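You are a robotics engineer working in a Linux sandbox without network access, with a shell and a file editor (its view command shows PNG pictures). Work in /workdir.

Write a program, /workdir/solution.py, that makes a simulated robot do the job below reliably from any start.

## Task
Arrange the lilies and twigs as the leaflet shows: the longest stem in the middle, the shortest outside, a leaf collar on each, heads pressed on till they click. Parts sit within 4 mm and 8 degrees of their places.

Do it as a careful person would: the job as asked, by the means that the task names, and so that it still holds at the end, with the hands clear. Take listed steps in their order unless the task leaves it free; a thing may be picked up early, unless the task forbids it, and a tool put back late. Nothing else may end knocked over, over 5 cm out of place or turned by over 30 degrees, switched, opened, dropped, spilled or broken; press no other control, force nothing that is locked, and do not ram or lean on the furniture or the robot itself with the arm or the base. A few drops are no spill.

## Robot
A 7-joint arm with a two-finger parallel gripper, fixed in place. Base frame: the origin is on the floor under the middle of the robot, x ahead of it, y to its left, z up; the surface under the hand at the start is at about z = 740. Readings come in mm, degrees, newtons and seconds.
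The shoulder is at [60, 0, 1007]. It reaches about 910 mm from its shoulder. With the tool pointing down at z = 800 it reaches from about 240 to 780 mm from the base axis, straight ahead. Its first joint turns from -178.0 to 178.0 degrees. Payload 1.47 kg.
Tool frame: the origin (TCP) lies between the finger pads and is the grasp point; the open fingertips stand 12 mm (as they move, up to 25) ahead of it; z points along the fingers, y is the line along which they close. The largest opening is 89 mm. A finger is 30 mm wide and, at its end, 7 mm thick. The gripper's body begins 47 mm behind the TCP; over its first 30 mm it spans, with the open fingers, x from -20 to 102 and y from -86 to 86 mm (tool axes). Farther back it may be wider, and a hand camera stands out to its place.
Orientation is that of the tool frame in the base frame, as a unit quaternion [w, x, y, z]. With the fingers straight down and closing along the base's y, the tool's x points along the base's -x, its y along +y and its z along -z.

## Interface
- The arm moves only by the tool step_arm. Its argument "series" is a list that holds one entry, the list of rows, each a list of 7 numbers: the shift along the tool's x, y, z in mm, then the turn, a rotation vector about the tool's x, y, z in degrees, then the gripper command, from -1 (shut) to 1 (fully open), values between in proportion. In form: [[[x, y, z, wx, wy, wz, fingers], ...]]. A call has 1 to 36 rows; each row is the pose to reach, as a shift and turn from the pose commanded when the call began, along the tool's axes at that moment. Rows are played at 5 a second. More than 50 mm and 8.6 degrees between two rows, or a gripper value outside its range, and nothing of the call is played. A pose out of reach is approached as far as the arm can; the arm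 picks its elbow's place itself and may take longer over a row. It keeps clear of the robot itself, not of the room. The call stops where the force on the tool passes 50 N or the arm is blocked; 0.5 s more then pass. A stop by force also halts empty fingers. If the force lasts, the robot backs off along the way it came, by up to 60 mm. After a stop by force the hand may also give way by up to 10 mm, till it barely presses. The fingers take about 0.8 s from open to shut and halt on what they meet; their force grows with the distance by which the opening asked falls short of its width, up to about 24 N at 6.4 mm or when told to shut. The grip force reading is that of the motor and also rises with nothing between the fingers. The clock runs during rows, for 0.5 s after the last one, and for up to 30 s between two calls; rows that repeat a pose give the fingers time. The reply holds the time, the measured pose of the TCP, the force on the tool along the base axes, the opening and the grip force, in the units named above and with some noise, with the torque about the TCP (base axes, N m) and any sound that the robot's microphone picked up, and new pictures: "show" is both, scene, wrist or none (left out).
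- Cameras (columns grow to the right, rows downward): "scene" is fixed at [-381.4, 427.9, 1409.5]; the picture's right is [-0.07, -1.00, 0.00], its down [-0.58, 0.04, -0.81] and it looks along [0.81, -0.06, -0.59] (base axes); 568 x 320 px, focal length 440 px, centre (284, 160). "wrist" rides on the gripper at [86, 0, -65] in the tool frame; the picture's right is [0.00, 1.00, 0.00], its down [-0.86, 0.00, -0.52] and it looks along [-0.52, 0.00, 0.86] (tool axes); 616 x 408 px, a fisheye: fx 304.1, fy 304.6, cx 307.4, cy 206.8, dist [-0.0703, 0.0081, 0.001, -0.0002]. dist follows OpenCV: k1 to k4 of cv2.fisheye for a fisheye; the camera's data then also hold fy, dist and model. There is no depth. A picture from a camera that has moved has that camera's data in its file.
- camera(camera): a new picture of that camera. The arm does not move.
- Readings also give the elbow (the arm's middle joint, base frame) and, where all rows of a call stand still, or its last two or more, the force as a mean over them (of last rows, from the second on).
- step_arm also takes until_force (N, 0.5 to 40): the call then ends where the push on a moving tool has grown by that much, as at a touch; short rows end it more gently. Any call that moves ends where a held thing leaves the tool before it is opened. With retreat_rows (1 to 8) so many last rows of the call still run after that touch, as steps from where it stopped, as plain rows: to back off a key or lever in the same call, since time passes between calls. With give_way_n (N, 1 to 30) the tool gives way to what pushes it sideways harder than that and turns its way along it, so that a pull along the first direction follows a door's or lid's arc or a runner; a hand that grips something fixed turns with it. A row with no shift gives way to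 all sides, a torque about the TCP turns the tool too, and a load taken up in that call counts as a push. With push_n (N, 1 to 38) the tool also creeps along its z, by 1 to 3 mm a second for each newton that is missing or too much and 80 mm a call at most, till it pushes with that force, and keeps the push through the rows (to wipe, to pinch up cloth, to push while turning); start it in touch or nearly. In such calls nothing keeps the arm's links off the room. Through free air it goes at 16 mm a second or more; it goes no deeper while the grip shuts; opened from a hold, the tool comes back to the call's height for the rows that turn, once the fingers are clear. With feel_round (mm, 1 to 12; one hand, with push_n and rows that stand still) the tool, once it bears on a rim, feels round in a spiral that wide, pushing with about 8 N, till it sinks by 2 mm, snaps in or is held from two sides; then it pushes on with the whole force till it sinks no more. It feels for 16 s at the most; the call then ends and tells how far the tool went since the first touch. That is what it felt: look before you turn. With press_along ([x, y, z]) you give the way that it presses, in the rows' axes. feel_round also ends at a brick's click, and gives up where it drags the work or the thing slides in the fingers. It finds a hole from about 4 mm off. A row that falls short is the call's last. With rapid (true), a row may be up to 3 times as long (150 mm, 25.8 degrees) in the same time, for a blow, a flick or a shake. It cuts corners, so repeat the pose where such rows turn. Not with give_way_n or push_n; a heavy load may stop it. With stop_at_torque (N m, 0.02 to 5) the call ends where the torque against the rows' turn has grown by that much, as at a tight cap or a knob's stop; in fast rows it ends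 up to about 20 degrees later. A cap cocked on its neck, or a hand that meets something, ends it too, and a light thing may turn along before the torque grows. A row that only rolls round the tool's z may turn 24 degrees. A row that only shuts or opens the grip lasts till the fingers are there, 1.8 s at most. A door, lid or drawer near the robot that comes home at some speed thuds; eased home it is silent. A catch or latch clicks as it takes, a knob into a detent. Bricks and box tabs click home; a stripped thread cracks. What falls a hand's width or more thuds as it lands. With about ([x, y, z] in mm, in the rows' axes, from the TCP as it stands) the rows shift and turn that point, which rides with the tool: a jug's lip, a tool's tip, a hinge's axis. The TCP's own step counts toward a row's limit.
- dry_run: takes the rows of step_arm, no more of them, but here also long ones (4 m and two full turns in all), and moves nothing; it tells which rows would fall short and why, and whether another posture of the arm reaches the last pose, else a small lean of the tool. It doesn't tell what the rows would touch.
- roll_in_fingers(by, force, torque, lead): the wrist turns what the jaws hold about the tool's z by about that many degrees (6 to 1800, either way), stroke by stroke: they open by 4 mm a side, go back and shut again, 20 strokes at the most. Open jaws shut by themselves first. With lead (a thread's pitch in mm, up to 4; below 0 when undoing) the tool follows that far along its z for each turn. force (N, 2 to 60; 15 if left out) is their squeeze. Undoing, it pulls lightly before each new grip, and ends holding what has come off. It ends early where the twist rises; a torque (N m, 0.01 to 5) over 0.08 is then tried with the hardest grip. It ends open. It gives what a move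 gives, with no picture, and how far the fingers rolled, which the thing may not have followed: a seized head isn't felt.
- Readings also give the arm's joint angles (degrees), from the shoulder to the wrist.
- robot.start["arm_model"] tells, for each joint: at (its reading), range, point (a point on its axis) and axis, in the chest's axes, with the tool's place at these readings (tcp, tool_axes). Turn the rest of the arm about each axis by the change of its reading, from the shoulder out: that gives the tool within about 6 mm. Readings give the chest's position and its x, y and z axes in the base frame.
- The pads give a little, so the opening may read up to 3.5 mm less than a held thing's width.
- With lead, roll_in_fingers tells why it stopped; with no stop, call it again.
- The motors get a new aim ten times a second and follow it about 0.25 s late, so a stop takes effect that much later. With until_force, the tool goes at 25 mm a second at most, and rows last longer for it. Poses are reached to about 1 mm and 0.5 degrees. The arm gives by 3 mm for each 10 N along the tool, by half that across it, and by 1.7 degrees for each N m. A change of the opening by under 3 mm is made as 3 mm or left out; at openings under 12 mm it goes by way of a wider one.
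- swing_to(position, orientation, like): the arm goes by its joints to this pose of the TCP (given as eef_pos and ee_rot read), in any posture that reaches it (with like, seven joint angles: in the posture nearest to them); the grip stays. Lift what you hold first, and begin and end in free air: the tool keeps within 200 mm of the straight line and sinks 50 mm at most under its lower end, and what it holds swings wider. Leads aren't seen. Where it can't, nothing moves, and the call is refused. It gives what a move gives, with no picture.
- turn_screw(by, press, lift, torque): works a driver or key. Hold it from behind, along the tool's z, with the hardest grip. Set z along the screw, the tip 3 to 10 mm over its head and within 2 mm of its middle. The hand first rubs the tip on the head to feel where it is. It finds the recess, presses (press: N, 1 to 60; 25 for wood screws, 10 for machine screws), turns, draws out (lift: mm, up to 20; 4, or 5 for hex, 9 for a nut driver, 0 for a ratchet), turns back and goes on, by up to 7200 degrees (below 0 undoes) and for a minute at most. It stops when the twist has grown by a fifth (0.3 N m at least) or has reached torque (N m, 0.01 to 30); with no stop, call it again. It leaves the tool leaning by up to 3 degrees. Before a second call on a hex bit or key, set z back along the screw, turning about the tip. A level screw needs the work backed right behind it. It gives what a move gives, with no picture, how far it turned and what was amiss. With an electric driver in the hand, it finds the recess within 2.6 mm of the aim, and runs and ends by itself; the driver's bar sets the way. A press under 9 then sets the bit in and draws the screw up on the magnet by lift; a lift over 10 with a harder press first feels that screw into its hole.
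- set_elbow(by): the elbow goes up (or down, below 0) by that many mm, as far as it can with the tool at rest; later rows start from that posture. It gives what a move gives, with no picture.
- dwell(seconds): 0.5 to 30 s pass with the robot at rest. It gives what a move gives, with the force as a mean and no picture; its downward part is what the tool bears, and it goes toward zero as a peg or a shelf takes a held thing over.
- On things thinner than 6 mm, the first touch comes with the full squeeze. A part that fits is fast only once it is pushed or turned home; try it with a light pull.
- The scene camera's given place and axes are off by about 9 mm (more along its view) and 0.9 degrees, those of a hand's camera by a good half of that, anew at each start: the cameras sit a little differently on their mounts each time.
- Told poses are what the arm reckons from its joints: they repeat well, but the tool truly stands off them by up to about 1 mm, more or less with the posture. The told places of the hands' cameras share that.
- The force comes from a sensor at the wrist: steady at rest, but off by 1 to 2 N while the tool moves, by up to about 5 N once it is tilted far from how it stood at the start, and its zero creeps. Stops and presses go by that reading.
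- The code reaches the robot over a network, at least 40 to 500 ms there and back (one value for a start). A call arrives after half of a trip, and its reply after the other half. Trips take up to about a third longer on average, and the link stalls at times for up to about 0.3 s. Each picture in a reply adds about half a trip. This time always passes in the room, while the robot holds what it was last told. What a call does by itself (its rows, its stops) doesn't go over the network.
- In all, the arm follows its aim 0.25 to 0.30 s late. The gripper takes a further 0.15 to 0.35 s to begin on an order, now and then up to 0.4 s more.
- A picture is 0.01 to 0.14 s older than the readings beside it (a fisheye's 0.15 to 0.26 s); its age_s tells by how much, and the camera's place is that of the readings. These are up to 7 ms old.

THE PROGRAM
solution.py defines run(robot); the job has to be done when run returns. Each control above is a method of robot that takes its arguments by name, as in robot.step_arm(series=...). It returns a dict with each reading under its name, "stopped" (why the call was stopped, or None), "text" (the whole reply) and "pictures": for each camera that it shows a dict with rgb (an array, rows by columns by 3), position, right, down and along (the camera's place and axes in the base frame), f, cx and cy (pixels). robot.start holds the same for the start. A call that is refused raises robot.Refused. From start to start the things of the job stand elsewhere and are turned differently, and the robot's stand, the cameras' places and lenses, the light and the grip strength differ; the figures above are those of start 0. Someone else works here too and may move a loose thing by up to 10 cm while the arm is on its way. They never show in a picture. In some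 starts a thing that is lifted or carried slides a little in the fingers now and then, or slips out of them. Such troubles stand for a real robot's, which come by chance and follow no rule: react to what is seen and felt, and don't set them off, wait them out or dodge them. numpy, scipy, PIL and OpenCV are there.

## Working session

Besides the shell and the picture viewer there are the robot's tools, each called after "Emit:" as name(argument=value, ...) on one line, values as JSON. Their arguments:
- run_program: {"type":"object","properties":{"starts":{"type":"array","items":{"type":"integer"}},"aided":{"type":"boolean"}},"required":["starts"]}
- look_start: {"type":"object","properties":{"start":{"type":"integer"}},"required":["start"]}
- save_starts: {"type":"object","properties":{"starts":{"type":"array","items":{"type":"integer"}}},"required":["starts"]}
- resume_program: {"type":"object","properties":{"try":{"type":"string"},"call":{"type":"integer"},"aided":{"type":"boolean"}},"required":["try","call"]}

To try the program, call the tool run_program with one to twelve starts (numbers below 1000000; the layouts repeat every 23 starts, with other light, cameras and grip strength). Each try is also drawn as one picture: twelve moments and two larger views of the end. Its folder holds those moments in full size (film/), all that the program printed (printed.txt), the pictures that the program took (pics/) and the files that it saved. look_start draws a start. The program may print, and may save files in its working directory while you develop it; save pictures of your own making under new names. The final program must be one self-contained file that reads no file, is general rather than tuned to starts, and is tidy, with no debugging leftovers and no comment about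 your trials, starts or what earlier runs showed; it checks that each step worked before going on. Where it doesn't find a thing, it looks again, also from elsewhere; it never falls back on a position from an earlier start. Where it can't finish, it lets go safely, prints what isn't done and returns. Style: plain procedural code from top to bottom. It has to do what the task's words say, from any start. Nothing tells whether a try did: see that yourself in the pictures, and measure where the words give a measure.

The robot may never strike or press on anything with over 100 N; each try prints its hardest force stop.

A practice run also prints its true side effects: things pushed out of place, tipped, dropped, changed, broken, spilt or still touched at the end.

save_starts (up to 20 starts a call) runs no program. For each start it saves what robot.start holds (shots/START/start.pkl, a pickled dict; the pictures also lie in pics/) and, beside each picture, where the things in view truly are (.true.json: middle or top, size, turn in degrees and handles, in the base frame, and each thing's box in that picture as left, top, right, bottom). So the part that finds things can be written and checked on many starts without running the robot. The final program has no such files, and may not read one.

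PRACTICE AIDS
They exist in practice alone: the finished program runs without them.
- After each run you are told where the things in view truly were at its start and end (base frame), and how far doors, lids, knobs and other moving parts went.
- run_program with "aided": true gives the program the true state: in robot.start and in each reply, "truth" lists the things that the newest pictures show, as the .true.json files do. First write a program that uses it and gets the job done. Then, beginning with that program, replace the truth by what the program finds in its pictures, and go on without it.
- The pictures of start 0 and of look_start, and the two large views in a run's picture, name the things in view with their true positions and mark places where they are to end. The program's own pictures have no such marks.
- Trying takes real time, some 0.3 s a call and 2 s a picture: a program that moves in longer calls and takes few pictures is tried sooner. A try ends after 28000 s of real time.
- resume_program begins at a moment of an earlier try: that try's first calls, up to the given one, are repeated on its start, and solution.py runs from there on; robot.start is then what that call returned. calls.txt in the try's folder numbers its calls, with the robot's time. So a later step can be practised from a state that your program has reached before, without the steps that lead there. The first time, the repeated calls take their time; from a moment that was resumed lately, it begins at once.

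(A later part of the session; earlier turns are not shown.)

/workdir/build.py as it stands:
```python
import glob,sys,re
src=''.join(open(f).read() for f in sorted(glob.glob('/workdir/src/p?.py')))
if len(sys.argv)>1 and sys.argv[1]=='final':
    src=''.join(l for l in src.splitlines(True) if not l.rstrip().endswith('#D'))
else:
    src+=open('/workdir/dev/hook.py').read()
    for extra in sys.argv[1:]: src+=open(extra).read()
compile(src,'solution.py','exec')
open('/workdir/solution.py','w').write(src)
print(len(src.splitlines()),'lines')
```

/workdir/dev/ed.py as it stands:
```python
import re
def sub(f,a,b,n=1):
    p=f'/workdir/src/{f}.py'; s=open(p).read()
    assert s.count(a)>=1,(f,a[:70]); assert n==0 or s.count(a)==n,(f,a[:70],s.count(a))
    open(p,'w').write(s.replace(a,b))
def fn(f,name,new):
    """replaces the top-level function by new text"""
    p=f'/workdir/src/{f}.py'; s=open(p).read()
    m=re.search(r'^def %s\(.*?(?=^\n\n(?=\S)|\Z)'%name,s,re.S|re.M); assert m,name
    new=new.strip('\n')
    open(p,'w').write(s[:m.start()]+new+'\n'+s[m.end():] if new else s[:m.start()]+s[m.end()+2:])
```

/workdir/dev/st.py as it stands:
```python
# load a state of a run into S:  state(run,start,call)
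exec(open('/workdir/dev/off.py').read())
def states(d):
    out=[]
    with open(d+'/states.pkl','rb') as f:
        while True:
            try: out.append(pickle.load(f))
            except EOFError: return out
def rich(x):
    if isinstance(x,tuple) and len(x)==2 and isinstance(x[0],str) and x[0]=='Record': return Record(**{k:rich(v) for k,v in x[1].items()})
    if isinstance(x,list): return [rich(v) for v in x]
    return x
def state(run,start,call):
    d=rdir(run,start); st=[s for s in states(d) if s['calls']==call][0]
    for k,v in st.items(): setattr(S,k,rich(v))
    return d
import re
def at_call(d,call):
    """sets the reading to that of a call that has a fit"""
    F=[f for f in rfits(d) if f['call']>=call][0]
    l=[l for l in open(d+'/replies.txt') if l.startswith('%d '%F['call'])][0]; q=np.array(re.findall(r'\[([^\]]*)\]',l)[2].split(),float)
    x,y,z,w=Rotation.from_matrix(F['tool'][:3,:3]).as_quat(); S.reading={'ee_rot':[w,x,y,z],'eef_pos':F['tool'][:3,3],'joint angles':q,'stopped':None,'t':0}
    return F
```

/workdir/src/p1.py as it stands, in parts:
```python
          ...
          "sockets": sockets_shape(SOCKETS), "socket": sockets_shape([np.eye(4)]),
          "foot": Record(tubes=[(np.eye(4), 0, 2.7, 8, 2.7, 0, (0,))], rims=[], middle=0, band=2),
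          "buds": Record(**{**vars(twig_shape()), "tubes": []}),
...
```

```bash
cd /workdir && cat src/p6.py; cat dev/t40.py dev/t40s.py
```

```text
# ---------------------------------------------------------------- choosing grasps and places

def hold(pivot, heading, tilt, x, z, width, opening, cost, contacts, roll=0, direct=False):
    """Variants of one way to grip a part, each given by where the hand stands on the part.

    The pivot, a frame in the part, lies at x and z in the tool. Of each group of contacts (given
    across and along the pivot's z), one has to lie between the pads. A direct grasp is fit for
    putting the part in its place; the others serve to lay it down better."""
    heading, tilt, x, roll, cost, direct = np.broadcast_arrays(heading, tilt, x, roll, cost, direct)
    return Record(pivot=pivot, heading=heading, tilt=tilt, x=x, z=z, roll=roll, width=width,
                  opening=opening, cost=cost.astype(float), direct=direct,
                  contacts=[np.insert(np.array(group, float), 1, 0, axis=1) for group in contacts])


def lying_rod_holds(part):
    """Across the rod from above; fit for putting it in place where the hand stays off the stand."""
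    length = 2 * SHAPES[part.kind].middle
    tilt, swerve = combinations([-120, -100, -90, -80, -62, 62, 80, 90, 100, 120],
                                [0, -14, 14, -28, 28])
    heading = bearing(part.pose[2, :3]) + 180 * (tilt > 0) + swerve
    cost = abs(swerve) + 30 * (tilt < 0) + 60 * (abs(abs(tilt) - 90) > 15)
    if part.kind == "twig":
        spots = [(49, 6), (30, 6), (8, 6), (100, 10), (150, 10), (200, 8)]
    else:
        spots = [(height, 6) for height in length - np.array([2, 18, 34, 77, 92, 120, 145])
                 if height > 0]
    return [hold(shift(z=height), heading, tilt, 0, 17, width, 12 + width,
                 cost + 0.3 * abs(height - 50) + 20 * (width - 6), [[(0, -10), (0, 0), (0, 10)]],
                 direct=height > 45 and width == 6)
            for height, width in spots]


def rod_holds(part):
    """Along a standing rod, between the buds if it is a twig; best not with the camera in line."""
    if part.pose[2, 2] < 0.7:
        return lying_rod_holds(part)
    tilt, side = combinations([0, 12, 24, 35, 45, 66, 78, -12, -24, -35], [90, -90])
    if part.kind != "twig":
        tilt, side = combinations([0, 12, 24, 40, 66, -15, -30], np.arange(0, 360, 15))
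    x = np.sign(tilt) * np.minimum(0, 15 - 32 * sin(abs(tilt)))
    cost = 0.8 * abs(tilt) + 70 * ramp(abs(tilt - 45), 30, 12)
    if part.kind != "twig":
        return [hold(shift(z=STEM_LENGTH[part.kind] - 28), side, tilt, x, 24.4, 6, 24, cost,
                     [[(0, 14)]], direct=True)]
    return [hold(shift(z=182 - 17 * pair), 131.25 - 137.5 * pair + side, tilt, x, 24.4, 6.7, 30,
                 cost + 10 * pair, [[(0, 14)]], direct=True) for pair in range(3)]


def collar_holds():
    """Across the tube, a leaf's edges, both leaves' tips, the tube's foot, the tube's two ends,
    and a leaf's faces."""
    edges = [(-17, 8), (17, 8), (-21, 11), (21, 11)]
    holds = []
    for rolls, offsets in (([0], [0, -4, 4, -8, 8, -11, 11]), ([-14, 14], [0, -4, 4])):
        heading, tilt, roll, x = combinations([0, 180], np.arange(-60, 61, 15), rolls, offsets)
        holds.append(hold(shift(z=12), heading, tilt, x, 13, 14, 25,
                          0.7 * abs(tilt) + 3 * abs(roll) + 0.8 * abs(x),
                          [[(0, -2), (0, 1)], [(0, -9), (0, -5), *edges]], roll, direct=True))
    heading, tilt, x = combinations([0, 180], np.arange(-60, 61, 15), [-17, 17, -24, 24])
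    holds.append(hold(shift(z=12), heading, tilt, x, 13, 14.4, 25, 70 + 0.7 * abs(tilt), [edges[2:]]))
    heading, tilt, x = combinations([90, -90], np.arange(-180, 180, 15), [0, -6, 6, -10, 10])
    holds.append(hold(shift(z=28.3), heading, tilt, x, 3, 83.5, FULL_GAP, 50 + 0.5 * abs(x), [[(0, 0)]]))
    heading, tilt, x = combinations([90, -90], np.arange(75, 286, 15), [-11, -6, 0, 6, 11])
    holds += [hold(shift(z=4), heading, tilt, x, z, 14, 21, 90, [[(0, -2)]]) for z in (17, 21)]
    heading, tilt, x = combinations([0, 180], np.arange(-30, 31, 15), [0, -3, 3])
    holds += [hold(shift(z=8.7) @ turn(x=side), heading, tilt, x, 17, 17.5, 28, 70, [[(0, 3)]])
              for side in (90, -90)]
    heading, tilt, x = combinations([0, 180], np.arange(-45, 46, 15), [-14, -11, -8, 8, 11, 14])
    return holds + [hold(turn(z=leaf) @ shift(32, 0, 28) @ turn(x=side), heading, tilt, x, 18, 4.5, 16,
                         80 + 0.3 * abs(tilt), [[(-3, 3), (3, 3)]])
                    for leaf in (0, 180) for side in (90, -90)]


def head_holds():
    """Across two opposite petal tips, two pairs of them or any two, by the cup, and by the tube."""
    heading, tilt = combinations(np.arange(0, 360, 60), [-25, -35, -45, -55, -65, -75, -90, -105,
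                                                         -120, -12, 0, 20, 40, 60, 75, 90, 105, 120])
    top, cost, direct = shift(z=HEAD_HEIGHT), 0.5 * abs(tilt + 45), (tilt > -80) & (tilt < -20)
    tips = hold(top, heading + 30, tilt, 0, 12, 56, 68, cost, [[(0, 0)]], direct=direct)
    pairs = hold(top, heading, tilt, 0, 6, 49.6, 62, cost + 10, [[(-12, 0)], [(12, 0)]], direct=direct)
    heading, tilt, swerve = combinations(np.arange(0, 360, 60), np.arange(-135, 150, 15), [0, -15, 15])
    rim = hold(top, heading + swerve, tilt, 0, 6, 49.6, 62, 40 + abs(swerve), [[(-13.7, 0), (13.7, 0)]])
    heading, tilt, x = combinations(np.arange(0, 360, 15), np.arange(-135, 150, 15), [0, -6, 6])
    cup = hold(shift(z=30), heading, tilt, x, 12, 33, 48, 45, [[(0, 7)]])
    heading, tilt, x = combinations(np.arange(0, 360, 15), np.arange(-165, 181, 30), [-9, 9])
    return [tips, pairs, rim, cup, hold(shift(z=9), heading, tilt, x, 17, 13.6, 25, 90, [[(0, 2)]])]


def pad_cover(points, gap):
    """How far inside the pads' outline the best of these points (m, n, 3) of the tool lies."""
    depth = fingertip(gap) - points[..., 2]
    return np.minimum(15 - abs(points[..., 0]), np.minimum(depth, 37 - depth)).max(1)


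def crowding(distance):
    """The cost of coming this near to something; infinite where it would be touched."""
    return np.where(distance > 0.3, 60 / (1 + np.maximum(distance, 0)), np.inf)


def sweep_distance(poses, gap, balls):
    """For each series of poses (m, k, 4, 4), the hand's least distance from the spheres;
    below zero where it would meet a solid."""
    flat = poses.reshape(-1, 4, 4)
    distance = np.where(hand_distance(flat, gap) > 0.3, ball_distance(flat, gap, balls), -1)
    return distance.reshape(len(poses), -1).min(1)


def free_grasps(part, way, direct):
    """The variants of a hold that grip the part well where it lies and touch nothing else."""
    own, others, pivot = SHAPES[part.kind].balls, obstacles(part), way.pivot
    square = pivot @ hand_axes(way.heading, way.tilt) @ shift(-way.x, 0, -way.z)
    tools = part.pose @ pivot @ turn(x=way.roll) @ inv(pivot) @ square
    tips = apply(tools, np.vstack([vectors(*combinations(
        [-15, 0, 15], [-gap / 2 - 6.5, -gap / 2, gap / 2, gap / 2 + 6.5], [fingertip(gap)]))
        for gap in (way.width, way.opening)]))
    lift = np.maximum(0, 0.9 + (support_height(tips, 2) - tips[..., 2]).max(1))
    upward = tools[:, 2, :3] * [1, 0, 1]
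    tools = tools @ pose_of(upward * (lift / (norm(upward, axis=1) ** 2 + 1e-6))[:, None])
    gripped = inv(pivot @ turn(x=-way.roll) @ inv(pivot) @ inv(part.pose) @ tools)
    pivots = pivot @ turn(z=way.heading)
    cover = np.min([pad_cover(apply(gripped @ pivots, group), way.width) for group in way.contacts], 0)
    live = np.nonzero((cover > (1.2 if part.kind in RODS else 2.5)) & (tools[:, 2, 2] < -0.3)
                      & (way.direct | (not direct)) & (reach_left(tools) > 0))[0]
    live = live[ball_distance(inv(gripped[live]), max(way.width + 1, 6), own) > -1.5]
    if not len(live):
        return []
    way_in = tools[live, None] @ shift(z=-np.array([0, 8, 18, 30, 45, 70]))
    way_up = shift(z=np.array([0, 15, 35, 60])) @ tools[live, None]
    cost = way.cost[live] + 60 / cover[live] + setback_cost(way_in[:, -1]) + crowding(np.minimum.reduce([
        sweep_distance(way_in, way.opening, np.vstack([others, moved_balls(part.pose, own, -1)])),
        sweep_distance(way_up, way.width, others),
        sweep_distance(tools[live, None], (way.width + way.opening) / 2, others)]))
    return [Record(tool=tools[k], cost=total, width=way.width, opening=way.opening, pivot=pivots[k],
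                   in_hand=gripped[k],
                   style=(pivot[2, 3], way.width, way.tilt[k], way.x[k], round(lift[k] / 4)))
            for k, total in zip(live, cost) if np.isfinite(total)]


def feasible_grasps(part, direct, previous=None):
    """The grasps by which the arm can take the part as it lies.

    Kinds of grasp that were tried on it cost more, and so does a change from the previous plan."""
    grasps = []
    for way in (rod_holds(part) if part.kind in RODS else head_holds() if part.kind in HEADS
                else collar_holds()):
        found = free_grasps(part, way, direct) if way.direct.any() or not direct else []
        for grasp in found:
            grasp.cost += 40 * part.tried.count(grasp.style)
            if previous:
                grasp.cost += min(30, sum(apart(previous.tool, grasp.tool)))
        grasps += sorted(found, key=lambda grasp: grasp.cost)[:70]
    if not grasps:
        return []
    tools = np.array([grasp.tool for grasp in grasps])
    stops = np.stack([tools @ shift(z=-70), tools, shift(z=55) @ tools], 1)
    for grasp, joints, effort in zip(grasps, *best_postures(stops)):
        grasp.joints, grasp.cost = joints, grasp.cost + effort
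    return [grasp for grasp in grasps if np.isfinite(grasp.cost)]


def stem_in(socket):
    return next((part for part in S.parts if part.step is not None and part.kind in RODS
                 and STEPS[part.step][1] == socket), None)


def nominal_pose(step):
    """Where the part of this step belongs, on its stem as that stands or in its socket."""
    kind, socket, direction = STEPS[step]
    stand = S.fixtures["stand"]
    if kind in RODS:
        return stand @ SOCKETS[socket]
    stem = stem_in(socket)
    top = place_of(stem) @ shift(z=STEM_LENGTH[stem.kind])
    along = (inv(top) @ stand @ turn(z=direction))[:3, 0]
    return top @ turn(z=bearing(along)) @ shift(z=-COLLAR_DROP if kind == "collar" else -HEAD_DEPTH)


def places_for(step):
    """The poses at which the part of this step may be let go.

    way is the direction from which it comes in, and entry how far along that it first engages.
    A collar that cannot go on in its direction goes on in another, to be turned afterwards."""
    kind = STEPS[step][0]
    if kind in RODS:
        spin, short = combinations(np.arange(0, 360, 15), [0, 13])
        entry, cost = SOCKET_DEPTH - short, 3.0 * short
    elif kind == "collar":
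        spin, short = combinations(np.arange(0, 360, 22.5), [0, 10, 22, 36])
        twist = abs((spin + 90) % 180 - 90)
        entry, cost = COLLAR_DROP - short, 2.0 * short + 110 * (twist > 0) + 0.7 * twist
    else:
        spin, short = combinations(np.arange(0, 360, 15), [0])
        entry, cost = HEAD_DEPTH - short, 70.0 * (spin % 60 > 0)
    poses = nominal_pose(step) @ shift(z=short) @ turn(z=spin)
    return Record(poses=poses, way=poses[0, :3, 2], entry=entry, cost=cost, direct=True)


def rack_places():
    """The poses of a rod in the holes of the rack that are known to be free, with entry and cost."""
    holes = S.fixtures["rack"] @ S.holes
    feet = np.array([place_of(part)[:3, 3] for part in S.parts])
    holes = holes[norm(holes[:, None, :3, 3] - feet, axis=-1).min(1) > 15]
    hole, spin, short = combinations(np.arange(len(holes)), np.arange(0, 360, 30), [0, 14])
    cost = 2.0 * short + 150 * (S.load.failures if S.load else 0)
    return holes[hole] @ shift(z=short) @ turn(z=spin), RACK_DEPTH - short, cost


def rods_in_place():
    """All the rods as they will stand."""
    return [Record(kind=kind, pose=SOCKETS[socket], step=step)
            for step, (kind, socket, _) in enumerate(STEPS) if kind in RODS]


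def free_spots(part):
    """The three roomiest spots within easy reach and their costs; tall things need more room."""
    grid = level_grid((400, 0), 700, 20, 0).reshape(-1, 3)
    grid[:, 2], reach = support_height(grid), norm(grid[:, :2], axis=1)
    grid = grid[(reach > 330) & (reach < 700) & (depth_in(S.outline, grid) > 70)
                & ~over_fixture("leaflet", grid, 90) & ~over_fixture("stand", grid)]
    balls = np.vstack([obstacles(part)] + [
        moved_balls(place_of(rod), SHAPES[rod.kind].balls[::4]) for rod in rods_in_place()])
    need = SHAPES[part.kind].middle + 45 + 0.6 * np.maximum(balls[:, 2] - grid[:, 2:], 0)
    room = (norm(balls[:, :2] - grid[:, None, :2], axis=-1) / need).min(1)
    cost = (130 * (1.2 - np.minimum(room, 1.2)) + 0.03 * norm(grid - middle_of(part), axis=1)
            + 0.25 * np.maximum(0, abs(norm(grid[:, :2], axis=1) - 530) - 70))
    spots = []
    while len(spots) < 3 and len(grid):
        spots.append((grid[cost.argmin()], cost.min()))
        grid, cost = [values[norm(grid - spots[-1][0], axis=1) > 120] for values in (grid, cost)]
    return spots


def easy_rests(part):
    """Ways of resting in which a part is easy to take, or else lies as it did, and their costs.

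    They are given on a spot at the origin, with x pointing away from the robot."""
    if part.kind in RODS:
        yaw, spin = combinations([0, 90, 180, 270], np.arange(0, 360, 15))
        return (shift(z=8) @ turn(z=yaw) @ turn(y=90) @ turn(z=spin)
                @ shift(z=-SHAPES[part.kind].middle)), np.full(len(yaw), 150)
    if part.kind == "collar":
        yaw, lean, spin = combinations([0, -45, 45, 90], [0, -10, 10, -88, 88], [0, 180])
        rests = turn(z=yaw) @ shift(z=3 + 7.2 * abs(sin(lean))) @ turn(x=lean) @ turn(z=spin)
    else:
        yaw, lean, spin = combinations([0, -50, 50, -100, 100], [0], np.arange(30, 390, 60))
        rests = turn(z=180 + yaw) @ shift(-30, 0, 15) @ turn(y=73.5) @ turn(z=spin)
    as_it_lay = turn(z=-bearing(middle_of(part))) @ pose_of(np.zeros(3), part.pose[:3, :3])
    balls = moved_balls(as_it_lay, SHAPES[part.kind].balls)
    as_it_lay = shift(z=4 + (balls[:, 3] - balls[:, 2]).max()) @ as_it_lay
    return (np.vstack([rests, turn(z=[0, -60, 60]) @ as_it_lay]),
            np.r_[0.2 * abs(yaw) + 2.5 * abs(lean), 420, 420, 420])


def spare_places(part):
    """The poses at which a part may be laid down for later, if need be from a little height."""
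    rests, effort = easy_rests(part)
    choices = [(shift(z=drop) @ pose_of(spot) @ turn(z=bearing(spot)) @ rests, 0 * effort,
                cost + effort + 25 * drop) for spot, cost in free_spots(part) for drop in (0, 6, 15)]
    if part.kind in RODS:
        choices.append(rack_places())
    poses, entry, cost = map(np.concatenate, zip(*choices))
    return Record(poses=poses, way=UP, entry=entry, cost=cost, direct=False)


def plan_put(part, grasp, in_hand, places):
    """The best of the places for a part that is held like this, or None."""
    tools, balls = places.poses @ inv(in_hand), obstacles(part)
    load, steps = Record(kind=part.kind, in_hand=in_hand), np.array([8, 18, 30, 45, 60])
    spare = reach_left(pose_of(np.outer(places.entry + 45, places.way)) @ tools)
    heights = (np.outer(places.entry, [0, 0.25, 0.5, 0.75, 1, 1, 1])
               + np.outer(np.clip(25 + spare, 20, 45), [0, 0, 0, 0, 0, 0.45, 1]))
    way_in = pose_of(heights[..., None] * places.way) @ tools[:, None]
    distance, angle = apart(tool_pose(), tools)
    costs = places.cost + 0.1 * angle * (distance < 150) + setback_cost(way_in[:, -1])
    live = np.nonzero((tools[:, 2, 2] < 0.25) & (reach_left(way_in[:, -1]) > 0))[0]
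    if len(live):
        live = live[hand_distance(tools[live], grasp.opening) > 0.3]
    live, best = live[np.argsort(costs[live])], None
    for batch in np.split(live, np.arange(12, len(live), 12))[:8]:
        if not len(batch) or best and best.cost < costs[batch[0]] + 12:
            break
        ways_out = (tools[batch, None] @ shift(z=-steps),
                    pose_of(np.outer(steps, places.way)) @ tools[batch, None])
        back, up = [np.minimum(sweep_distance(way, grasp.opening, balls),
                               np.maximum(0.5, reach_left(way[:, -1]))) for way in ways_out]
        cost = costs[batch] + crowding(np.minimum.reduce([
            sweep_distance(way_in[batch], grasp.width, balls),
            sweep_distance(tools[batch, None], grasp.opening, balls),
            load_distance(way_in[batch, -1], load, balls) + 2, np.maximum(back, up)]))
        free = np.nonzero(np.isfinite(cost))[0]
        if not len(free):
            continue
        joints, effort = best_postures(way_in[batch[free]][:, [-1, 0]])
        total = cost[free] + effort
        k = free[total.argmin()]
        if total.min() < (best.cost if best else np.inf):
            best = Record(pose=places.poses[batch[k]], way=places.way, entry=places.entry[batch[k]],
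                          hover=way_in[batch[k], -1], joints=joints[total.argmin()],
                          cost=total.min(), exact=places.cost[batch[k]] == 0,
                          along_tool=back[k] >= min(up[k], 4))
    return best


def plan_grasp(part, places, previous=None):
    """The grasp that is best for both taking the part and putting it at one of the places."""
    puts, best = {}, None
    for grasp in sorted(feasible_grasps(part, places.direct, previous), key=lambda g: g.cost):
        cheapest_put = min((put.cost for put in puts.values() if put), default=0)
        if best and grasp.cost + 0.5 * cheapest_put > best.total or len(puts) > 25:
            break
        if grasp.style not in puts:
            puts[grasp.style] = plan_put(part, grasp, grasp.in_hand, places)
        grasp.put = puts[grasp.style]
        grasp.total = grasp.cost + grasp.put.cost if grasp.put else np.inf
        if grasp.total < (best.total if best else np.inf):
            best = grasp
    log('plan', part.kind, middle_of(part), 'n', len(puts), best and (np.array(best.style), '%.0f+%.0f' % (best.cost, best.put.cost), best.joints))  #D
    return best


def plan_nudge(collar, angle):
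    """How the shut fingers can turn a collar on its stem by this angle, by pushing a leaf along.

    Gives the tool's poses along the push, which keeps its axes, and a posture; or None."""
    pose, own, sense = place_of(collar), SHAPES["collar"].balls, np.sign(angle)
    on_leaf = norm(own[:, :2], axis=1) > 15
    before, after = (moved_balls(pose @ turn(z=spin), own[on_leaf]) for spin in (0, angle))
    others = np.vstack([obstacles(collar), moved_balls(pose, own[~on_leaf], 1.5)])
    leaf, radius, heading, tilt, roll = combinations([0, 180], [30, 38, 44], np.arange(0, 360, 30),
                                                     [5, 20, 35, 50], np.arange(0, 360, 45))
    axes = hand_axes(heading, tilt) @ turn(z=roll) @ shift(z=-fingertip(0))

    def tools(k, angles, error=0):
        tips = pose @ turn(z=leaf[k, None] + angles) @ shift(radius[k, None] + error, 0, 17 + error)
        return pose_of(tips[..., :3, 3]) @ axes[k, None]

    def lag(k, spin, leaves, room, error=0):
        """By how many degrees the fingertips are behind a leaf when they are this near to it."""
        lags = np.arange(80, 0, -2.0)
        poses = tools(k, spin - sense * lags, error)
        distance = ball_distance(poses.reshape(-1, 4, 4), 0, leaves).reshape(len(k), -1) - room
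        first = np.maximum((distance < 0).argmax(1), 1)
        a, b = np.take_along_axis(distance, first[:, None] + [-1, 0], 1).T
        return np.where((a >= 0) & (b < 0), lags[first] + 2 * b / (b - a - 1e-9), np.nan)

    every = np.arange(len(leaf))
    rough = tools(every, np.array([0, angle]) - sense * 25)
    live = every[(reach_left(rough[:, 0] @ shift(z=-50)) > 0) & (reach_left(rough[:, 1]) > 0)]
    if len(live):
        room = sweep_distance(rough[live], 0, others)
        live = live[np.argsort(crowding(room) + 0.3 * tilt[live])[:min(120, (room > 0.3).sum())]]
    if not len(live):
        return None
    first, last = -sense * lag(live, 0, before, 5), angle - sense * lag(live, angle, after, 0)
    doubt = abs(angle - sense * lag(live, angle, after, 0, 3) - last)
    live, first, last, doubt = [a[np.isfinite(first + doubt)] for a in (live, first, last, doubt)]
    if not len(live):
        return None
    push = tools(live, np.linspace(first, last, 6, axis=1))
    off = tools(live, last[:, None] - sense * 8)
    back = shift(z=-np.array([0, 8, 18, 30, 50]))
    onward = unit(push[:, -1, :3, 3] - push[:, -2, :3, 3])
    cost = (6 * doubt + 60 * abs((push[:, 0, :3, 2] * onward).sum(1)) + 0.3 * abs(tilt[live])
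            + 0.5 * abs(angle - last) + setback_cost(push[:, 0] @ back[-1])
            + crowding(np.minimum.reduce([
                sweep_distance(push, 0, others),
                sweep_distance(push[:, :1] @ back, 0, np.vstack([others, before])),
                sweep_distance(off @ back, 0, np.vstack([others, after]))])))
    chosen = np.argsort(cost)[:min(24, np.isfinite(cost).sum())]
    if not len(chosen):
        return None
    stops = np.stack([push[chosen, 0] @ back[-1], push[chosen, 0], push[chosen, -1]], 1)
    joints, effort = best_postures(stops)
    best = np.argmin(effort + cost[chosen])
    k = chosen[best]
    log('nudge plan %.1f' % angle, len(chosen), leaf[live[k]], radius[live[k]], heading[live[k]], tilt[live[k]], roll[live[k]], 'lag %.1f doubt %.1f cost %.0f+%.0f' % (angle - last[k], doubt[k], cost[k], effort[best]))  #D
    return Record(angle=angle, push=push[k], off=off[k, 0], hover=stops[best, 0],
                  joints=joints[best]) if np.isfinite(effort[best]) else None
# replays in-hand fits of rods: foot position new - old, and the engage outcome
exec(open('/workdir/dev/st.py').read())
LAST={}
def log_fit(tag,kind,b,a,score,views): LAST[tag]=score
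part_=int(sys.argv[1]); out=[]
D=[d for d in sorted(glob.glob('/workdir/runs/0[23]*_start*')) if int(d.split('/')[-1][:3])>=27 and os.path.exists(d+'/fits.pkl')]
for d in D[part_::2]:
    FS=[F for F in rfits(d) if F['tag'] in('load','part')]; L=open(d+'/log.txt').read()
    for i in range(1,len(FS)-1):
        A,B=FS[i],FS[i+1]
        if FS[i-1]['tag']!='part' or A['tag']!='load' or B['tag']!='load' or A['kind'] not in RODS: continue
        if A['kind']!='twig' and (i+part_)%3 and abs(vec6(inv(A['before'])@B['after'])[:3]).max()<3: continue
        rest=L[L.index('fit load %s #%d '%(B['kind'],B['call'])):]; rest=rest[:re.search('===|\nplan|$',rest).start()]
        if '  socket' not in rest: continue
        E=re.findall(r'engage \[([^\]]*)\] \w+ height (\S+)',rest)
        if not E: continue
        S.load=Record(kind=A['kind'],in_hand=A['before'],grasp=Record(pivot=A['pivot'])); S.parts=[Record(kind=k,pose=p,step=None) for k,p,s in A['parts']]
        V,W=rviews(d,A),rviews(d,B); LAST.clear()
        see_load(V); see_load(W); mid=S.load.in_hand; see_foot(V+W)
        def df(p): return (inv(B['after']@B['pivot'])@p)[:3,3]+[0,0,B['pivot'][2,3]]
        P=B['after']@B['pivot']; sg=np.sign(P[0,0])
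        e=lambda p: (p-B['after'])[:3,3]@np.column_stack([unit(np.cross(P[:3,2],[0,1,0])),[0,1,0],P[:3,2]])
        out.append((d[-12:],B['call'],A['kind'],A['pivot'][2,3],np.degrees(np.arctan2(P[0,2],-P[2,2])),e(mid),e(S.load.in_hand),LAST.get('foot',[0])[0],len(E),E[-1][0],E[0][1],'not in its place' in rest))
pickle.dump(out,open(f'/tmp/t40_{part_}.pkl','wb'))
import pickle,numpy as np
np.set_printoptions(precision=1,suppress=True,linewidth=160)
o=sum([pickle.load(open(f'/tmp/t40_{k}.pkl','rb')) for k in (0,1)],[])
for tw in (1,0):
  for lo,hi in ((-99,-18),(-18,-6),(-6,6),(6,30),(30,200)):
    g=[x for x in o if (x[2]=='twig')==tw and lo<=x[4]<hi and x[8]==1 and not x[11]]
    if g: print('twig' if tw else 'stem',lo,hi,len(g),'load',np.mean([x[5] for x in g],0),np.std([x[5] for x in g],0),'foot',np.mean([x[6] for x in g],0),np.std([x[6] for x in g],0),'score %.2f min %.2f'%(np.mean([x[7] for x in g]),min(x[7] for x in g)))
for x in o:
    if x[8]>1 or x[11] or abs(x[6]).max()>1.8: print(x[0],x[1],x[2],x[3],'%.0f'%x[4],x[5],x[6],'%.2f'%x[7],*x[8:])
```

```bash
cd /workdir && python dev/t40s.py; python - <<'E'
exec(open('/workdir/dev/ed.py').read())
sub('p1','0, 2.7, 8, 2.7, 0, (0,))]','0, 3, 8, 3, 0, (0,))]')
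E
python build.py; (time (OMP_NUM_THREADS=1 python dev/t40.py 0 & OMP_NUM_THREADS=1 python dev/t40.py 1; wait)) 2>&1 | tail -5; python dev/t40s.py
```

```text
twig -99 -18 9 load [-0.3  0.  -0.5] [0.7 0.2 1. ] foot [-0.7 -0.  -0.4] [1.4 0.3 1. ] score 0.84 min 0.55
twig -18 -6 1 load [-0.6  0.2 -0.3] [0. 0. 0.] foot [-0.5  0.3 -0.3] [0. 0. 0.] score 0.61 min 0.61
twig -6 6 30 load [ 0. -0. -0.] [0.5 0.2 0.2] foot [-0.6 -0.2 -0. ] [0.7 0.3 0.2] score 0.90 min 0.77
twig 6 30 9 load [ 0.1 -0.  -0.1] [0.1 0.1 0.1] foot [-0.6 -0.2 -0.1] [0.4 0.2 0.1] score 0.91 min 0.79
twig 30 200 2 load [0.1 0.6 0.3] [0.2 0.7 0. ] foot [0.1 0.6 0.3] [0.2 0.7 0. ] score 0.00 min 0.00
stem -18 -6 2 load [0.1 0.  0.1] [0. 0. 0.] foot [0.1 0.  0.1] [0. 0. 0.] score 0.00 min 0.00
stem -6 6 9 load [ 0.2 -0.   0.1] [0.1 0.  0.2] foot [ 0.2 -0.   0.1] [0.1 0.  0.2] score 0.00 min 0.00
stem 6 30 1 load [ 0.2 -0.  -0.2] [0. 0. 0.] foot [ 0.2 -0.  -0.2] [0. 0. 0.] score 0.00 min 0.00
/031_start73 122 twig 182.0 10 [29.9  1.3 -0.9] [30.   1.3 -0.8] 0.67 1 -0.4  0.  -1.9 True
/031_start73 177 twig 49.0 62 [-3.9 -1.8 -8.6] [-3.9 -1.8 -8.6] 0.00 1 -0.4  0.  13.9 True
/031_start73 351 twig 49.0 72 [-11.9   0.2  -0.6] [-11.9   0.2  -0.6] 0.00 1 -0.4  0.  -1.9 True
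/031_start73 434 twig 150.0 80 [-1.3  0.2  2.9] [-0.3  0.   2.9] 0.92 1 -0.4  0.  -1.9 True
/031_start78 237 short 72.0 -16 [ 0.3 -0.1  0.1] [ 0.3 -0.1  0.1] 0.00 2 -2.2  0.  26.6 False
034_start136 88 twig 165.0 -25 [0.2 0.1 0. ] [ 0.4 -0.4  0. ] 0.64 12 -3.6  0.  28.0 False
034_start136 167 twig 165.0 -25 [-0.4 -0.   0. ] [4.4 0.1 0.1] 0.65 6 -0.9  1.4 27.9 True
034_start136 313 twig 49.0 80 [ 0.7 -0.3 -1. ] [ 0.7 -0.3 -1. ] 0.00 3 0.2 0.6 28.5 False
034_start136 390 medium 97.0 4 [ 7.8  1.  -1. ] [ 7.8  1.  -1. ] 0.00 1 -0.6  0.  -0.4 True
034_start136 708 twig 182.0 -34 [ 5.5  0.8 -0.3] [ 4.8  0.4 -0.3] 0.78 13  2.8 -1.1 29.9 True
/031_start83 75 twig 165.0 -24 [-1.6 -0.2  0. ] [-4.3 -0.2  0.1] 0.55 1 -0.4  0.  -1.2 False
/031_start83 128 twig 165.0 -34 [1.1 0.  0.2] [2.4 0.3 0.2] 0.68 2 -2.  0. 26.8 False
/031_start83 229 short 72.0 -0 [ 0.1  0.  -0. ] [ 0.1  0.  -0. ] 0.00 2 -2.2  0.  25.5 False
034_start118 137 twig 165.0 -24 [-1.6  0.2 -3.1] [-1.6  0.3 -3.1] 0.95 1 -0.4  0.  2.8 False
034_start131 140 twig 165.0 -25 [ 0.2 -0.   0.1] [-0.3  0.   0.1] 0.95 4 -1.2  1.4 27.2 False
034_start131 219 medium 97.0 -0 [ 0.3 -0.   0. ] [ 0.3 -0.   0. ] 0.00 2 -2.2  0.  27.2 False
2705 lines

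real	0m49.072s
user	1m21.364s
sys	0m1.753s
twig -99 -18 9 load [-0.3  0.  -0.5] [0.7 0.2 1. ] foot [-1.3 -0.1 -0.4] [1.6 0.2 1. ] score 0.81 min 0.54
twig -18 -6 1 load [-0.6  0.2 -0.3] [0. 0. 0.] foot [-1.2  0.5 -0.3] [0. 0. 0.] score 0.61 min 0.61
twig -6 6 30 load [ 0. -0. -0.] [0.5 0.2 0.2] foot [-1.  -0.3 -0. ] [0.7 0.3 0.2] score 0.86 min 0.72
twig 6 30 9 load [ 0.1 -0.  -0.1] [0.1 0.1 0.1] foot [-1.  -0.2 -0.1] [0.3 0.2 0.1] score 0.89 min 0.76
twig 30 200 2 load [0.1 0.6 0.3] [0.2 0.7 0. ] foot [0.1 0.6 0.3] [0.2 0.7 0. ] score 0.00 min 0.00
stem -18 -6 2 load [0.1 0.  0.1] [0. 0. 0.] foot [0.1 0.  0.1] [0. 0. 0.] score 0.00 min 0.00
stem -6 6 9 load [ 0.2 -0.   0.1] [0.1 0.  0.2] foot [ 0.2 -0.   0.1] [0.1 0.  0.2] score 0.00 min 0.00
stem 6 30 1 load [ 0.2 -0.  -0.2] [0. 0. 0.] foot [ 0.2 -0.  -0.2] [0. 0. 0.] score 0.00 min 0.00
/031_start73 122 twig 182.0 10 [29.9  1.3 -0.9] [29.8  1.1 -0.9] 0.65 1 -0.4  0.  -1.9 True
/031_start73 177 twig 49.0 62 [-3.9 -1.8 -8.6] [-3.9 -1.8 -8.6] 0.00 1 -0.4  0.  13.9 True
/031_start73 351 twig 49.0 72 [-11.9   0.2  -0.6] [-11.9   0.2  -0.6] 0.00 1 -0.4  0.  -1.9 True
/031_start73 434 twig 150.0 80 [-1.3  0.2  2.9] [0.3 0.2 2.9] 0.90 1 -0.4  0.  -1.9 True
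/031_start78 73 twig 182.0 0 [ 0.2  0.2 -0. ] [-1.9 -0.  -0. ] 0.76 1 -0.4  0.  -1.1 False
/031_start78 96 twig 182.0 0 [-0.3 -0.4 -0.3] [-2.1 -0.2 -0.3] 0.80 1 -0.4  0.  -0.6 False
/031_start78 237 short 72.0 -16 [ 0.3 -0.1  0.1] [ 0.3 -0.1  0.1] 0.00 2 -2.2  0.  26.6 False
034_start117 141 twig 182.0 0 [-0.4  0.1  0.1] [-1.9 -0.5  0.1] 0.78 1 -0.4  0.  -1.4 False
034_start136 88 twig 165.0 -25 [0.2 0.1 0. ] [ 0.1 -0.4  0. ] 0.56 12 -3.6  0.  28.0 False
034_start136 167 twig 165.0 -25 [-0.4 -0.   0. ] [4.3 0.1 0.1] 0.62 6 -0.9  1.4 27.9 True
034_start136 313 twig 49.0 80 [ 0.7 -0.3 -1. ] [ 0.7 -0.3 -1. ] 0.00 3 0.2 0.6 28.5 False
034_start136 390 medium 97.0 4 [ 7.8  1.  -1. ] [ 7.8  1.  -1. ] 0.00 1 -0.6  0.  -0.4 True
034_start136 708 twig 182.0 -34 [ 5.5  0.8 -0.3] [ 4.2  0.5 -0.3] 0.74 13  2.8 -1.1 29.9 True
/031_start83 75 twig 165.0 -24 [-1.6 -0.2  0. ] [-5.6 -0.3  0.1] 0.54 1 -0.4  0.  -1.2 False
/031_start83 128 twig 165.0 -34 [1.1 0.  0.2] [2.3 0.4 0.2] 0.64 2 -2.  0. 26.8 False
/031_start83 229 short 72.0 -0 [ 0.1  0.  -0. ] [ 0.1  0.  -0. ] 0.00 2 -2.2  0.  25.5 False
034_start118 113 twig 182.0 -0 [-1.2 -0.  -0.8] [-2.1 -0.1 -0.8] 0.93 1 -0.4  0.  0.4 False
034_start118 137 twig 165.0 -24 [-1.6  0.2 -3.1] [-2.1  0.2 -3.1] 0.95 1 -0.4  0.  2.8 False
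034_start131 140 twig 165.0 -25 [ 0.2 -0.   0.1] [-0.7  0.   0.1] 0.92 4 -1.2  1.4 27.2 False
034_start131 219 medium 97.0 -0 [ 0.3 -0.   0. ] [ 0.3 -0.   0. ] 0.00 2 -2.2  0.  27.2 False
```

```bash
cd /workdir && cat src/p2.py
```

```text
# ---------------------------------------------------------------- pictures

def chroma(rgb):
    """Log ratios of red and of blue to green, and the brightness."""
    light = cv2.GaussianBlur(rgb.astype(np.float32), (0, 0), 0.6) + 5
    red, green, blue = np.moveaxis(np.log(light), -1, 0)
    return red - green, blue - green, light.mean(-1)


def colour_cast(pictures):
    """How the camera tints white, judged by the blue table top, the bluest large thing in view."""
    u, v, light = np.hstack([np.array(chroma(picture["rgb"]))[:, :250:3, 60:-60:3].reshape(3, -1)
                             for picture in pictures])
    u, v = u[light > 50], v[light > 50]
    top = v - u > np.percentile(v - u, 75)
    return np.median(u[top]) + 0.12, np.median(v[top]) - 0.13


def matte(rgb, core):
    """A map of pure pixels, widened by the share that the mixed pixels round them have of it."""
    weight = cv2.GaussianBlur(core ** 2, (0, 0), 1.3)[..., None] + 1e-4
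    pure = cv2.GaussianBlur(rgb * core[..., None] ** 2, (0, 0), 1.3) / weight
    near = cv2.dilate(core, cv2.getStructuringElement(cv2.MORPH_ELLIPSE, (5, 5)))
    off = norm(rgb - pure, axis=-1) * (near > 0.05)
    return np.maximum(core, ramp(near, 0.2, 0.7) * ramp(off / (cv2.dilate(off, np.ones((5, 5))) + 1), 0.8, 0.1))


def colour_maps(rgb, cast):
    """For each colour class, how much each pixel belongs to it, from 0 to 255."""
    u, v, light = chroma(rgb)
    u, v, rgb = u - cast[0], v - cast[1], rgb.astype(np.float32)
    warm = u - v
    around = cv2.morphologyEx(light, cv2.MORPH_CLOSE, np.ones((27, 27)))
    maps = np.empty((10,) + u.shape, np.float32)
    maps[TABLE] = ramp(-warm, 0.05, 0.15) * ramp(u, -0.3, -0.23)
    maps[THING] = 1 - maps[TABLE]
    near_green = cv2.dilate(ramp(np.minimum(-u, -v), 0.03, 0.14), np.ones((5, 5)))
    maps[GREEN] = ramp(-1.5 * u - v, 0.12, 0.5) * near_green
    maps[PLANT] = matte(rgb, ramp(np.minimum(0.07 - u, -0.16 - v), 0, 0.12))
    maps[WHITE] = (ramp(warm, -0.19, -0.08) * ramp(warm, 0.32, 0.17) * ramp(v, -0.3, -0.18)
                   * ramp(light / np.median(light), 0.35, 0.55))
    maps[YELLOW] = matte(rgb, ramp(-v, 0.45, 0.65) * ramp(u, -0.15, 0))
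    maps[BRASS] = ramp(-v, 0.22, 0.45) * ramp(u, -0.08, 0.04)
    maps[WOOD] = ramp(warm, 0.04, 0.22) * ramp(v, -0.65, -0.5) * ramp(u, -0.05, 0.03)
    maps[BARK] = ramp(light / around, 0.85, 0.55) * ramp(u, -0.08, 0.04)
    maps[LIGHT] = ramp(light / np.median(light), 0.3, 1.6)
    return np.round(255 * maps).astype(np.uint8)


def to_pixels(lens, points):
    """Pixel columns and rows of points given in the camera's frame."""
    x, y, z = np.moveaxis(np.asarray(points, np.float32), -1, 0)
    r = np.hypot(x, y) + 1e-6
    angle = np.minimum(np.arctan2(r, z), 1.5)
    k, a2 = [float(c) for c in lens["dist"]], angle * angle
    scale = angle * (1 + a2 * (k[0] + a2 * (k[1] + a2 * (k[2] + a2 * k[3])))) / r
    return (float(lens["f"]) * x * scale + float(lens["cx"]),
            float(lens["fy"]) * y * scale + float(lens["cy"]))


def to_rays(lens, pixels):
    """Directions of the fisheye's pixels in the camera's frame."""
    flat = (pixels - [lens["cx"], lens["cy"]]) / [lens["f"], lens["fy"]]
    bent = angle = norm(flat, axis=1)
    for _ in range(10):
        angle = bent / np.polyval([*lens["dist"][::-1], 1], angle * angle)
    return np.column_stack([unit(flat) * np.sin(angle)[:, None], np.cos(angle)])


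def told_eye(picture):
    axes = np.column_stack([picture["right"], picture["down"], picture["along"]])
    return pose_of(picture["position"], Rotation.from_matrix(axes).as_matrix())


def eye_of(view):
    return view.told @ S.mount


def blank_out(view, hulls):
    """The view with the convex hulls of these point sets (base frame) marked as unknown."""
    mask = np.zeros(view.known.shape, np.uint8)
    for points in hulls:
        pixels = np.stack(to_pixels(view.lens, apply(inv(eye_of(view)), points)), -1)
        cv2.fillConvexPoly(mask, cv2.convexHull(np.round(pixels).astype(np.int32)), 1)
    hidden = cv2.dilate(mask, np.ones((5, 5))) > 0
    return Record(**{**vars(view), "known": np.where(hidden, np.float32(np.nan), view.known)})


def hand_view(picture, gap):
    """A picture of the hand's camera as colour maps.

    known is 1 where they tell of the room, and NaN at the picture's rim and on the hand itself."""
    maps = colour_maps(picture["rgb"], S.cast)
    known = np.ones(maps.shape[1:], np.float32)
    row, column = np.indices(known.shape)
    known[np.hypot(column - picture["cx"], row - picture["cy"]) > 0.48 * known.shape[1]] = np.nan
    known[[0, -1]] = known[:, [0, -1]] = np.nan
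    view = Record(lens=picture, told=told_eye(picture), maps=maps, known=known)
    view.tool = view.told @ inv(S.camera)
    low, high = hand_boxes(gap)
    return blank_out(view, [apply(view.tool, box_points(a, b))
                            for a, b in zip(low[:-CAMERA_BOXES], high[:-CAMERA_BOXES])])


def pixel_values(image, column, row):
    return np.vstack([cv2.remap(image, column[k:k + 30000], row[k:k + 30000], cv2.INTER_LINEAR,
                                borderMode=cv2.BORDER_REPLICATE) for k in range(0, len(row), 30000)])


def sample(view, points, colours):
    """How much the view shows these colours at points (m, n, 3) of the camera's frame."""
    height, width = view.known.shape
    column, row = to_pixels(view.lens, points)
    values = pixel_values(view.maps.reshape(-1, width), column, row + height * np.float32(colours))
    return values * pixel_values(view.known, column, row) / 255


def seen_colour(views, points, colours, unseen=0.0):
    """The mean over the views, nearer ones counting more, at points (m, n, 3) of the base frame."""
    total = weight = 0
    for view in views:
        local = apply(inv(eye_of(view)).astype(np.float32), points.astype(np.float32))
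        value = sample(view, local, colours)
        near = np.where(np.isnan(value), 0, (400 / norm(local, axis=-1)) ** 3)
        total, weight = total + near * np.nan_to_num(value), weight + near
    return (total + 0.02 * unseen) / (weight + 0.02)


def calibrate(pictures):
    """How the hand's camera truly sits, from features that several of its pictures share."""
    sift, matcher = cv2.SIFT_create(contrastThreshold=0.02), cv2.BFMatcher()
    features = []
    for picture in pictures:
        keys, codes = sift.detectAndCompute(cv2.cvtColor(picture["rgb"], cv2.COLOR_RGB2GRAY), None)
        features.append((np.array([key.pt for key in keys]) - 0.25, codes))
    told, matches = np.array([told_eye(picture) for picture in pictures]), []
    for i, j in zip(*np.triu_indices(len(pictures), 1)):
        for best, second in matcher.knnMatch(features[i][1], features[j][1], k=2):
            a, b = features[i][0][best.queryIdx], features[j][0][best.trainIdx]
            if best.distance < 0.7 * second.distance and norm(a - b) > 5:
                matches.append((i, j, *a, *b))
    matches = np.array(matches)
    first, second = matches[:, :2].astype(int).T
    rays = to_rays(pictures[0], matches[:, 2:4]), to_rays(pictures[0], matches[:, 4:])

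    def misses(error):
        eyes = told @ shift(*error[:3]) @ turn(*error[3:])
        a, b = [np.einsum("nij,nj->ni", eyes[k, :3, :3], r) for k, r in zip((first, second), rays)]
        base = eyes[second, :3, 3] - eyes[first, :3, 3]
        na, nb = np.cross(base, a), np.cross(base, b)
        miss = pictures[0]["f"] * (na * b).sum(1) / np.sqrt((na ** 2 + nb ** 2).sum(1) + 1e-6)
        return np.r_[miss, error / [50, 50, 50, 5, 5, 5]]

    error = np.zeros(6)
    for scale in (3, 1, 0.3):
        error = least_squares(misses, error, loss="cauchy", f_scale=scale).x
    return shift(*error[:3]) @ turn(*error[3:])


# ---------------------------------------------------------------- fitting shapes to pictures

def tube_outline(tube, eye):
    """Points on the outline of a body of revolution seen from the eye, and their normals."""
    frame, h0, r0, h1, r1, colour, ends = tube
    x, y, z = apply(inv(frame), [eye])[0]
    reach, slope = np.hypot(x, y) + 1e-6, (r1 - r0) / (h1 - h0)
    share = np.linspace(0.06, 0.94, max(2, int(np.sqrt(h1 - h0) * 1.3)))
    h, r = np.tile(h0 + share * (h1 - h0), 2), np.tile(r0 + share * (r1 - r0), 2)
    graze = np.degrees(np.arccos(np.clip((r + slope * (z - h)) / reach, -1, 1)))
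    angle, lift = graze * np.repeat([1, -1], len(share)), np.full(len(h), -slope)
    for end in ends:
        he, re, sign = (h1, r1, 1) if end else (h0, r0, -1)
        half = np.linspace(-70, 70, 7) + (180 if (z - he) * sign > 0 else 0)
        h, r = np.r_[h, np.full(7, he)], np.r_[r, np.full(7, re)]
        angle, lift = np.r_[angle, half], np.r_[lift, sign * np.abs(cos(half))]
    angle = angle + np.degrees(np.arctan2(y, x))
    return (apply(frame, vectors(r * cos(angle), r * sin(angle), h)),
            vectors(cos(angle), sin(angle), lift) @ frame[:3, :3].T, colour)


def own_colours(shape, eye, points):
    """The colour that the shape itself shows at these points, seen from the eye; TABLE beside it."""
    sight = shape.middle * UP - eye
    across = np.linalg.svd(sight[None])[2][1:].T

    def pixels(p):
        flat = (p - eye) @ across * (sight @ sight / ((p - eye) @ sight))[:, None]
        return np.clip(np.round(3 * flat + 160), 0, 319).astype(np.int32)

    canvas = np.full((320, 320), TABLE, np.uint8)
    corners = np.split(pixels(np.vstack([patch for patch, _ in shape.patches])),
                       np.cumsum([len(patch) for patch, _ in shape.patches]))
    for k in np.argsort(-norm([patch.mean(0) - eye for patch, _ in shape.patches], axis=1)):
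        cv2.fillConvexPoly(canvas, cv2.convexHull(corners[k]), shape.patches[k][1])
    return canvas.T[tuple(pixels(points).T)]


def outline(shape, eye, band=None):
    """Pairs of points just inside and just outside the shape's outline, seen from the eye.

    Gives the inner and outer points, their colours, and which of them lie on the round body."""
    pieces = [tube_outline(tube, eye) for tube in shape.tubes]
    on_body = sum(len(piece[0]) for piece in pieces) if hasattr(shape, "balls") else 0
    pieces += shape.rims
    if hasattr(shape, "sides"):
        edge, out, colour = shape.sides
        far = ((eye - edge) * out).sum(1, keepdims=True) < 0
        pieces.append((edge + far * shape.size[2] * UP, out, colour))
    if hasattr(shape, "buds"):
        buds = shape.buds[(unit(eye - shape.buds) * unit(shape.buds * [1, 1, 0])).sum(1) > -0.1]
        for out in (UP, -UP, unit(np.cross(buds, UP)), unit(np.cross(UP, buds))):
            pieces.append((buds + out * [2.6, 2.6, 4.8], out + 0 * buds, WHITE))
    points, out = [np.vstack([piece[k] for piece in pieces]) for k in (0, 1)]
    colours = np.concatenate([np.full(len(piece[0]), piece[2]) for piece in pieces])
    sight = unit(points - eye)
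    out = unit(out - sight * (out * sight).sum(1, keepdims=True))
    fine = np.minimum(norm(points - eye, axis=1, keepdims=True) / 250, shape.band)
    bands = [band] if band else [fine, shape.band]
    offsets, points = np.vstack([out * b for b in bands]), np.vstack([points] * len(bands))
    pairs = (points - offsets, points + offsets, np.tile(colours, len(bands)),
             np.tile(np.arange(len(colours)) < on_body, len(bands)))
    if not hasattr(shape, "patches"):
        return pairs
    inside, outside = own_colours(shape, eye, np.vstack(pairs[:2])).reshape(2, -1)
    return [values[(inside == pairs[2]) & (outside == TABLE)] for values in pairs]


def contrast(shape, view, poses, unspun, about, band=None):
    """For each pose, how well the outline parts the colours, pair by pair; NaN where unseen."""
    to_eye = inv(eye_of(view))
    inner, outer, colours, on_body = outline(shape, inv(to_eye @ about)[:3, 3], band)
    result = np.empty((len(poses), len(colours)), np.float32)
    for chosen, frames in ((on_body, unspun), (~on_body, poses)):
        if chosen.any():
            frames = (to_eye @ frames).astype(np.float32)
            a, b = [sample(view, apply(frames, p[chosen].astype(np.float32)), colours[chosen])
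                    for p in (inner, outer)]
            result[:, chosen] = a - 0.85 * b
    return result


def match(shape, pose, views):
    """How well the shape shows at this pose, from 0 to 1, and the share of it that is in view."""
    values = np.concatenate([[np.nan]] + [contrast(shape, view, pose[None], pose[None], pose)[0]
                                          for view in views])
    seen = ~np.isnan(values)
    return values[seen].sum() / (seen.sum() + 1), seen.mean()


def fit(shape, pose, views, spread, rounds=16, band=None, pivot=None, trust=0.0005):
    """The pose nearby at which the shape fits the views best, by an evolving cloud of trials.

    spread gives the uncertainty along and about the pivot's x, y and z; zero holds that fixed."""
    if not views:
        return pose
    random, spread = np.random.default_rng(0), np.array(spread, float)
    pivot = shift(z=shape.middle) if pivot is None else pivot
    mean, cover = np.zeros(6), np.eye(6)
    rank = np.log(20.5) - np.log(np.arange(1, 21))
    rank /= rank.sum()

    def poses_at(steps):
        x, y, z, a, b, c = (steps * spread).T
        unspun = pose @ pivot @ shift(x, y, z) @ turn(a, b) @ inv(pivot)
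        return unspun @ turn(z=c), unspun

    for _ in range(rounds):
        steps = mean + random.standard_normal((120, 6)) @ np.linalg.cholesky(cover).T
        steps[0] = mean
        poses, unspun = poses_at(steps)
        unspun = unspun @ turn(z=mean[5] * spread[5])
        values = np.hstack([contrast(shape, view, poses, unspun, poses[0], band) for view in views])
        usual = np.nansum(values) / (np.isfinite(values).sum() + 1)
        score = np.nansum(values - usual, 1) / (np.isfinite(values[0]).sum() + 10)
        score -= trust * (steps ** 2).sum(1)
        best = steps[np.argsort(-score)[:20]] - mean
        cover = 0.3 * cover + 0.7 * (best.T * rank) @ best + 1e-6 * np.eye(6)
        mean = mean + rank @ best
    return poses_at(mean)[0]


def best_views(views, point, count):
    """The views that show the point, the nearest first."""
    shown = [(norm(eye_of(view)[:3, 3] - point), k) for k, view in enumerate(views)
             if not np.isnan(sample(view, apply(inv(eye_of(view)), [[point]]), [TABLE])[0, 0])]
    return [views[k] for _, k in sorted(shown)[:count]]
```

```bash
cd /workdir && python - <<'E'
exec(open('/workdir/dev/ed.py').read())
sub('p1','0, 3, 8, 3, 0, (0,))]','0, 2.35, 8, 2.35, 0, (0,))]')
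E
python build.py; (time (OMP_NUM_THREADS=1 python dev/t40.py 0 & OMP_NUM_THREADS=1 python dev/t40.py 1; wait)) 2>&1 | tail -5; python dev/t40s.py | grep -v -e stem -e " 49.0" -e short -e medium
```

```text
2705 lines

real	0m49.103s
user	1m16.648s
sys	0m1.900s
twig -99 -18 9 load [-0.3  0.  -0.5] [0.7 0.2 1. ] foot [-0.4 -0.1 -0.4] [1.5 0.2 1. ] score 0.85 min 0.55
twig -18 -6 1 load [-0.6  0.2 -0.3] [0. 0. 0.] foot [-0.1  0.4 -0.3] [0. 0. 0.] score 0.59 min 0.59
twig -6 6 30 load [ 0. -0. -0.] [0.5 0.2 0.2] foot [-0.2 -0.2 -0. ] [0.7 0.3 0.2] score 0.92 min 0.80
twig 6 30 9 load [ 0.1 -0.  -0.1] [0.1 0.1 0.1] foot [-0.  -0.1 -0.1] [0.4 0.3 0.1] score 0.93 min 0.83
twig 30 200 2 load [0.1 0.6 0.3] [0.2 0.7 0. ] foot [0.1 0.6 0.3] [0.2 0.7 0. ] score 0.00 min 0.00
/031_start73 122 twig 182.0 10 [29.9  1.3 -0.9] [30.3  1.3 -0.8] 0.68 1 -0.4  0.  -1.9 True
/031_start73 434 twig 150.0 80 [-1.3  0.2  2.9] [-0.7  0.1  2.9] 0.95 1 -0.4  0.  -1.9 True
034_start136 88 twig 165.0 -25 [0.2 0.1 0. ] [ 1.  -0.3  0. ] 0.70 12 -3.6  0.  28.0 False
034_start136 167 twig 165.0 -25 [-0.4 -0.   0. ] [4.8 0.3 0.1] 0.68 6 -0.9  1.4 27.9 True
034_start136 708 twig 182.0 -34 [ 5.5  0.8 -0.3] [ 5.   0.5 -0.3] 0.78 13  2.8 -1.1 29.9 True
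/031_start83 75 twig 165.0 -24 [-1.6 -0.2  0. ] [-4.3 -0.3  0.1] 0.55 1 -0.4  0.  -1.2 False
/031_start83 128 twig 165.0 -34 [1.1 0.  0.2] [2.3 0.2 0.2] 0.69 2 -2.  0. 26.8 False
034_start118 137 twig 165.0 -24 [-1.6  0.2 -3.1] [-1.3  0.1 -3.1] 0.94 1 -0.4  0.  2.8 False
034_start131 140 twig 165.0 -25 [ 0.2 -0.   0.1] [-0.  -0.1  0.1] 0.96 4 -1.2  1.4 27.2 False
```

```bash
cd /workdir && cat dev/t36.py; python dev/t36.py 031:83:75 034:136:88 031:83:128 034:131:140
```

```text
# zoom on the foot of a held rod in four views: t36.py run:start:call...
exec(open('/workdir/dev/st.py').read())
rows=[]
for a in sys.argv[1:]:
    r,s,c=a.split(':'); d=rdir(int(r),s); FS=[f for f in rfits(d) if f['tag']=='load']
    i=[k for k,f in enumerate(FS) if f['call']==int(c)][0]; F=FS[i]
    V=rviews(d,FS[i-1],True)+rviews(d,F,True); it=[(F['kind'],F['after'])]; c=point_of(F['after'])
    ims=[draw(v,it,c,16,200) for v in V]
    R=np.array([v.lens['rgb'] for v in V]); v=V[0]
    def show(x): ims.append(draw(Record(**{**vars(v),'lens':{**v.lens,'rgb':x}}),it,c,16,200))
    show(R.max(0)); show(np.clip(4*np.ptp(R.astype(int),axis=0).max(-1),0,255).astype(np.uint8)[...,None].repeat(3,-1))
    rows.append(np.hstack(ims))
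cv2.imwrite('/workdir/v/sf.png',np.vstack(rows))
```

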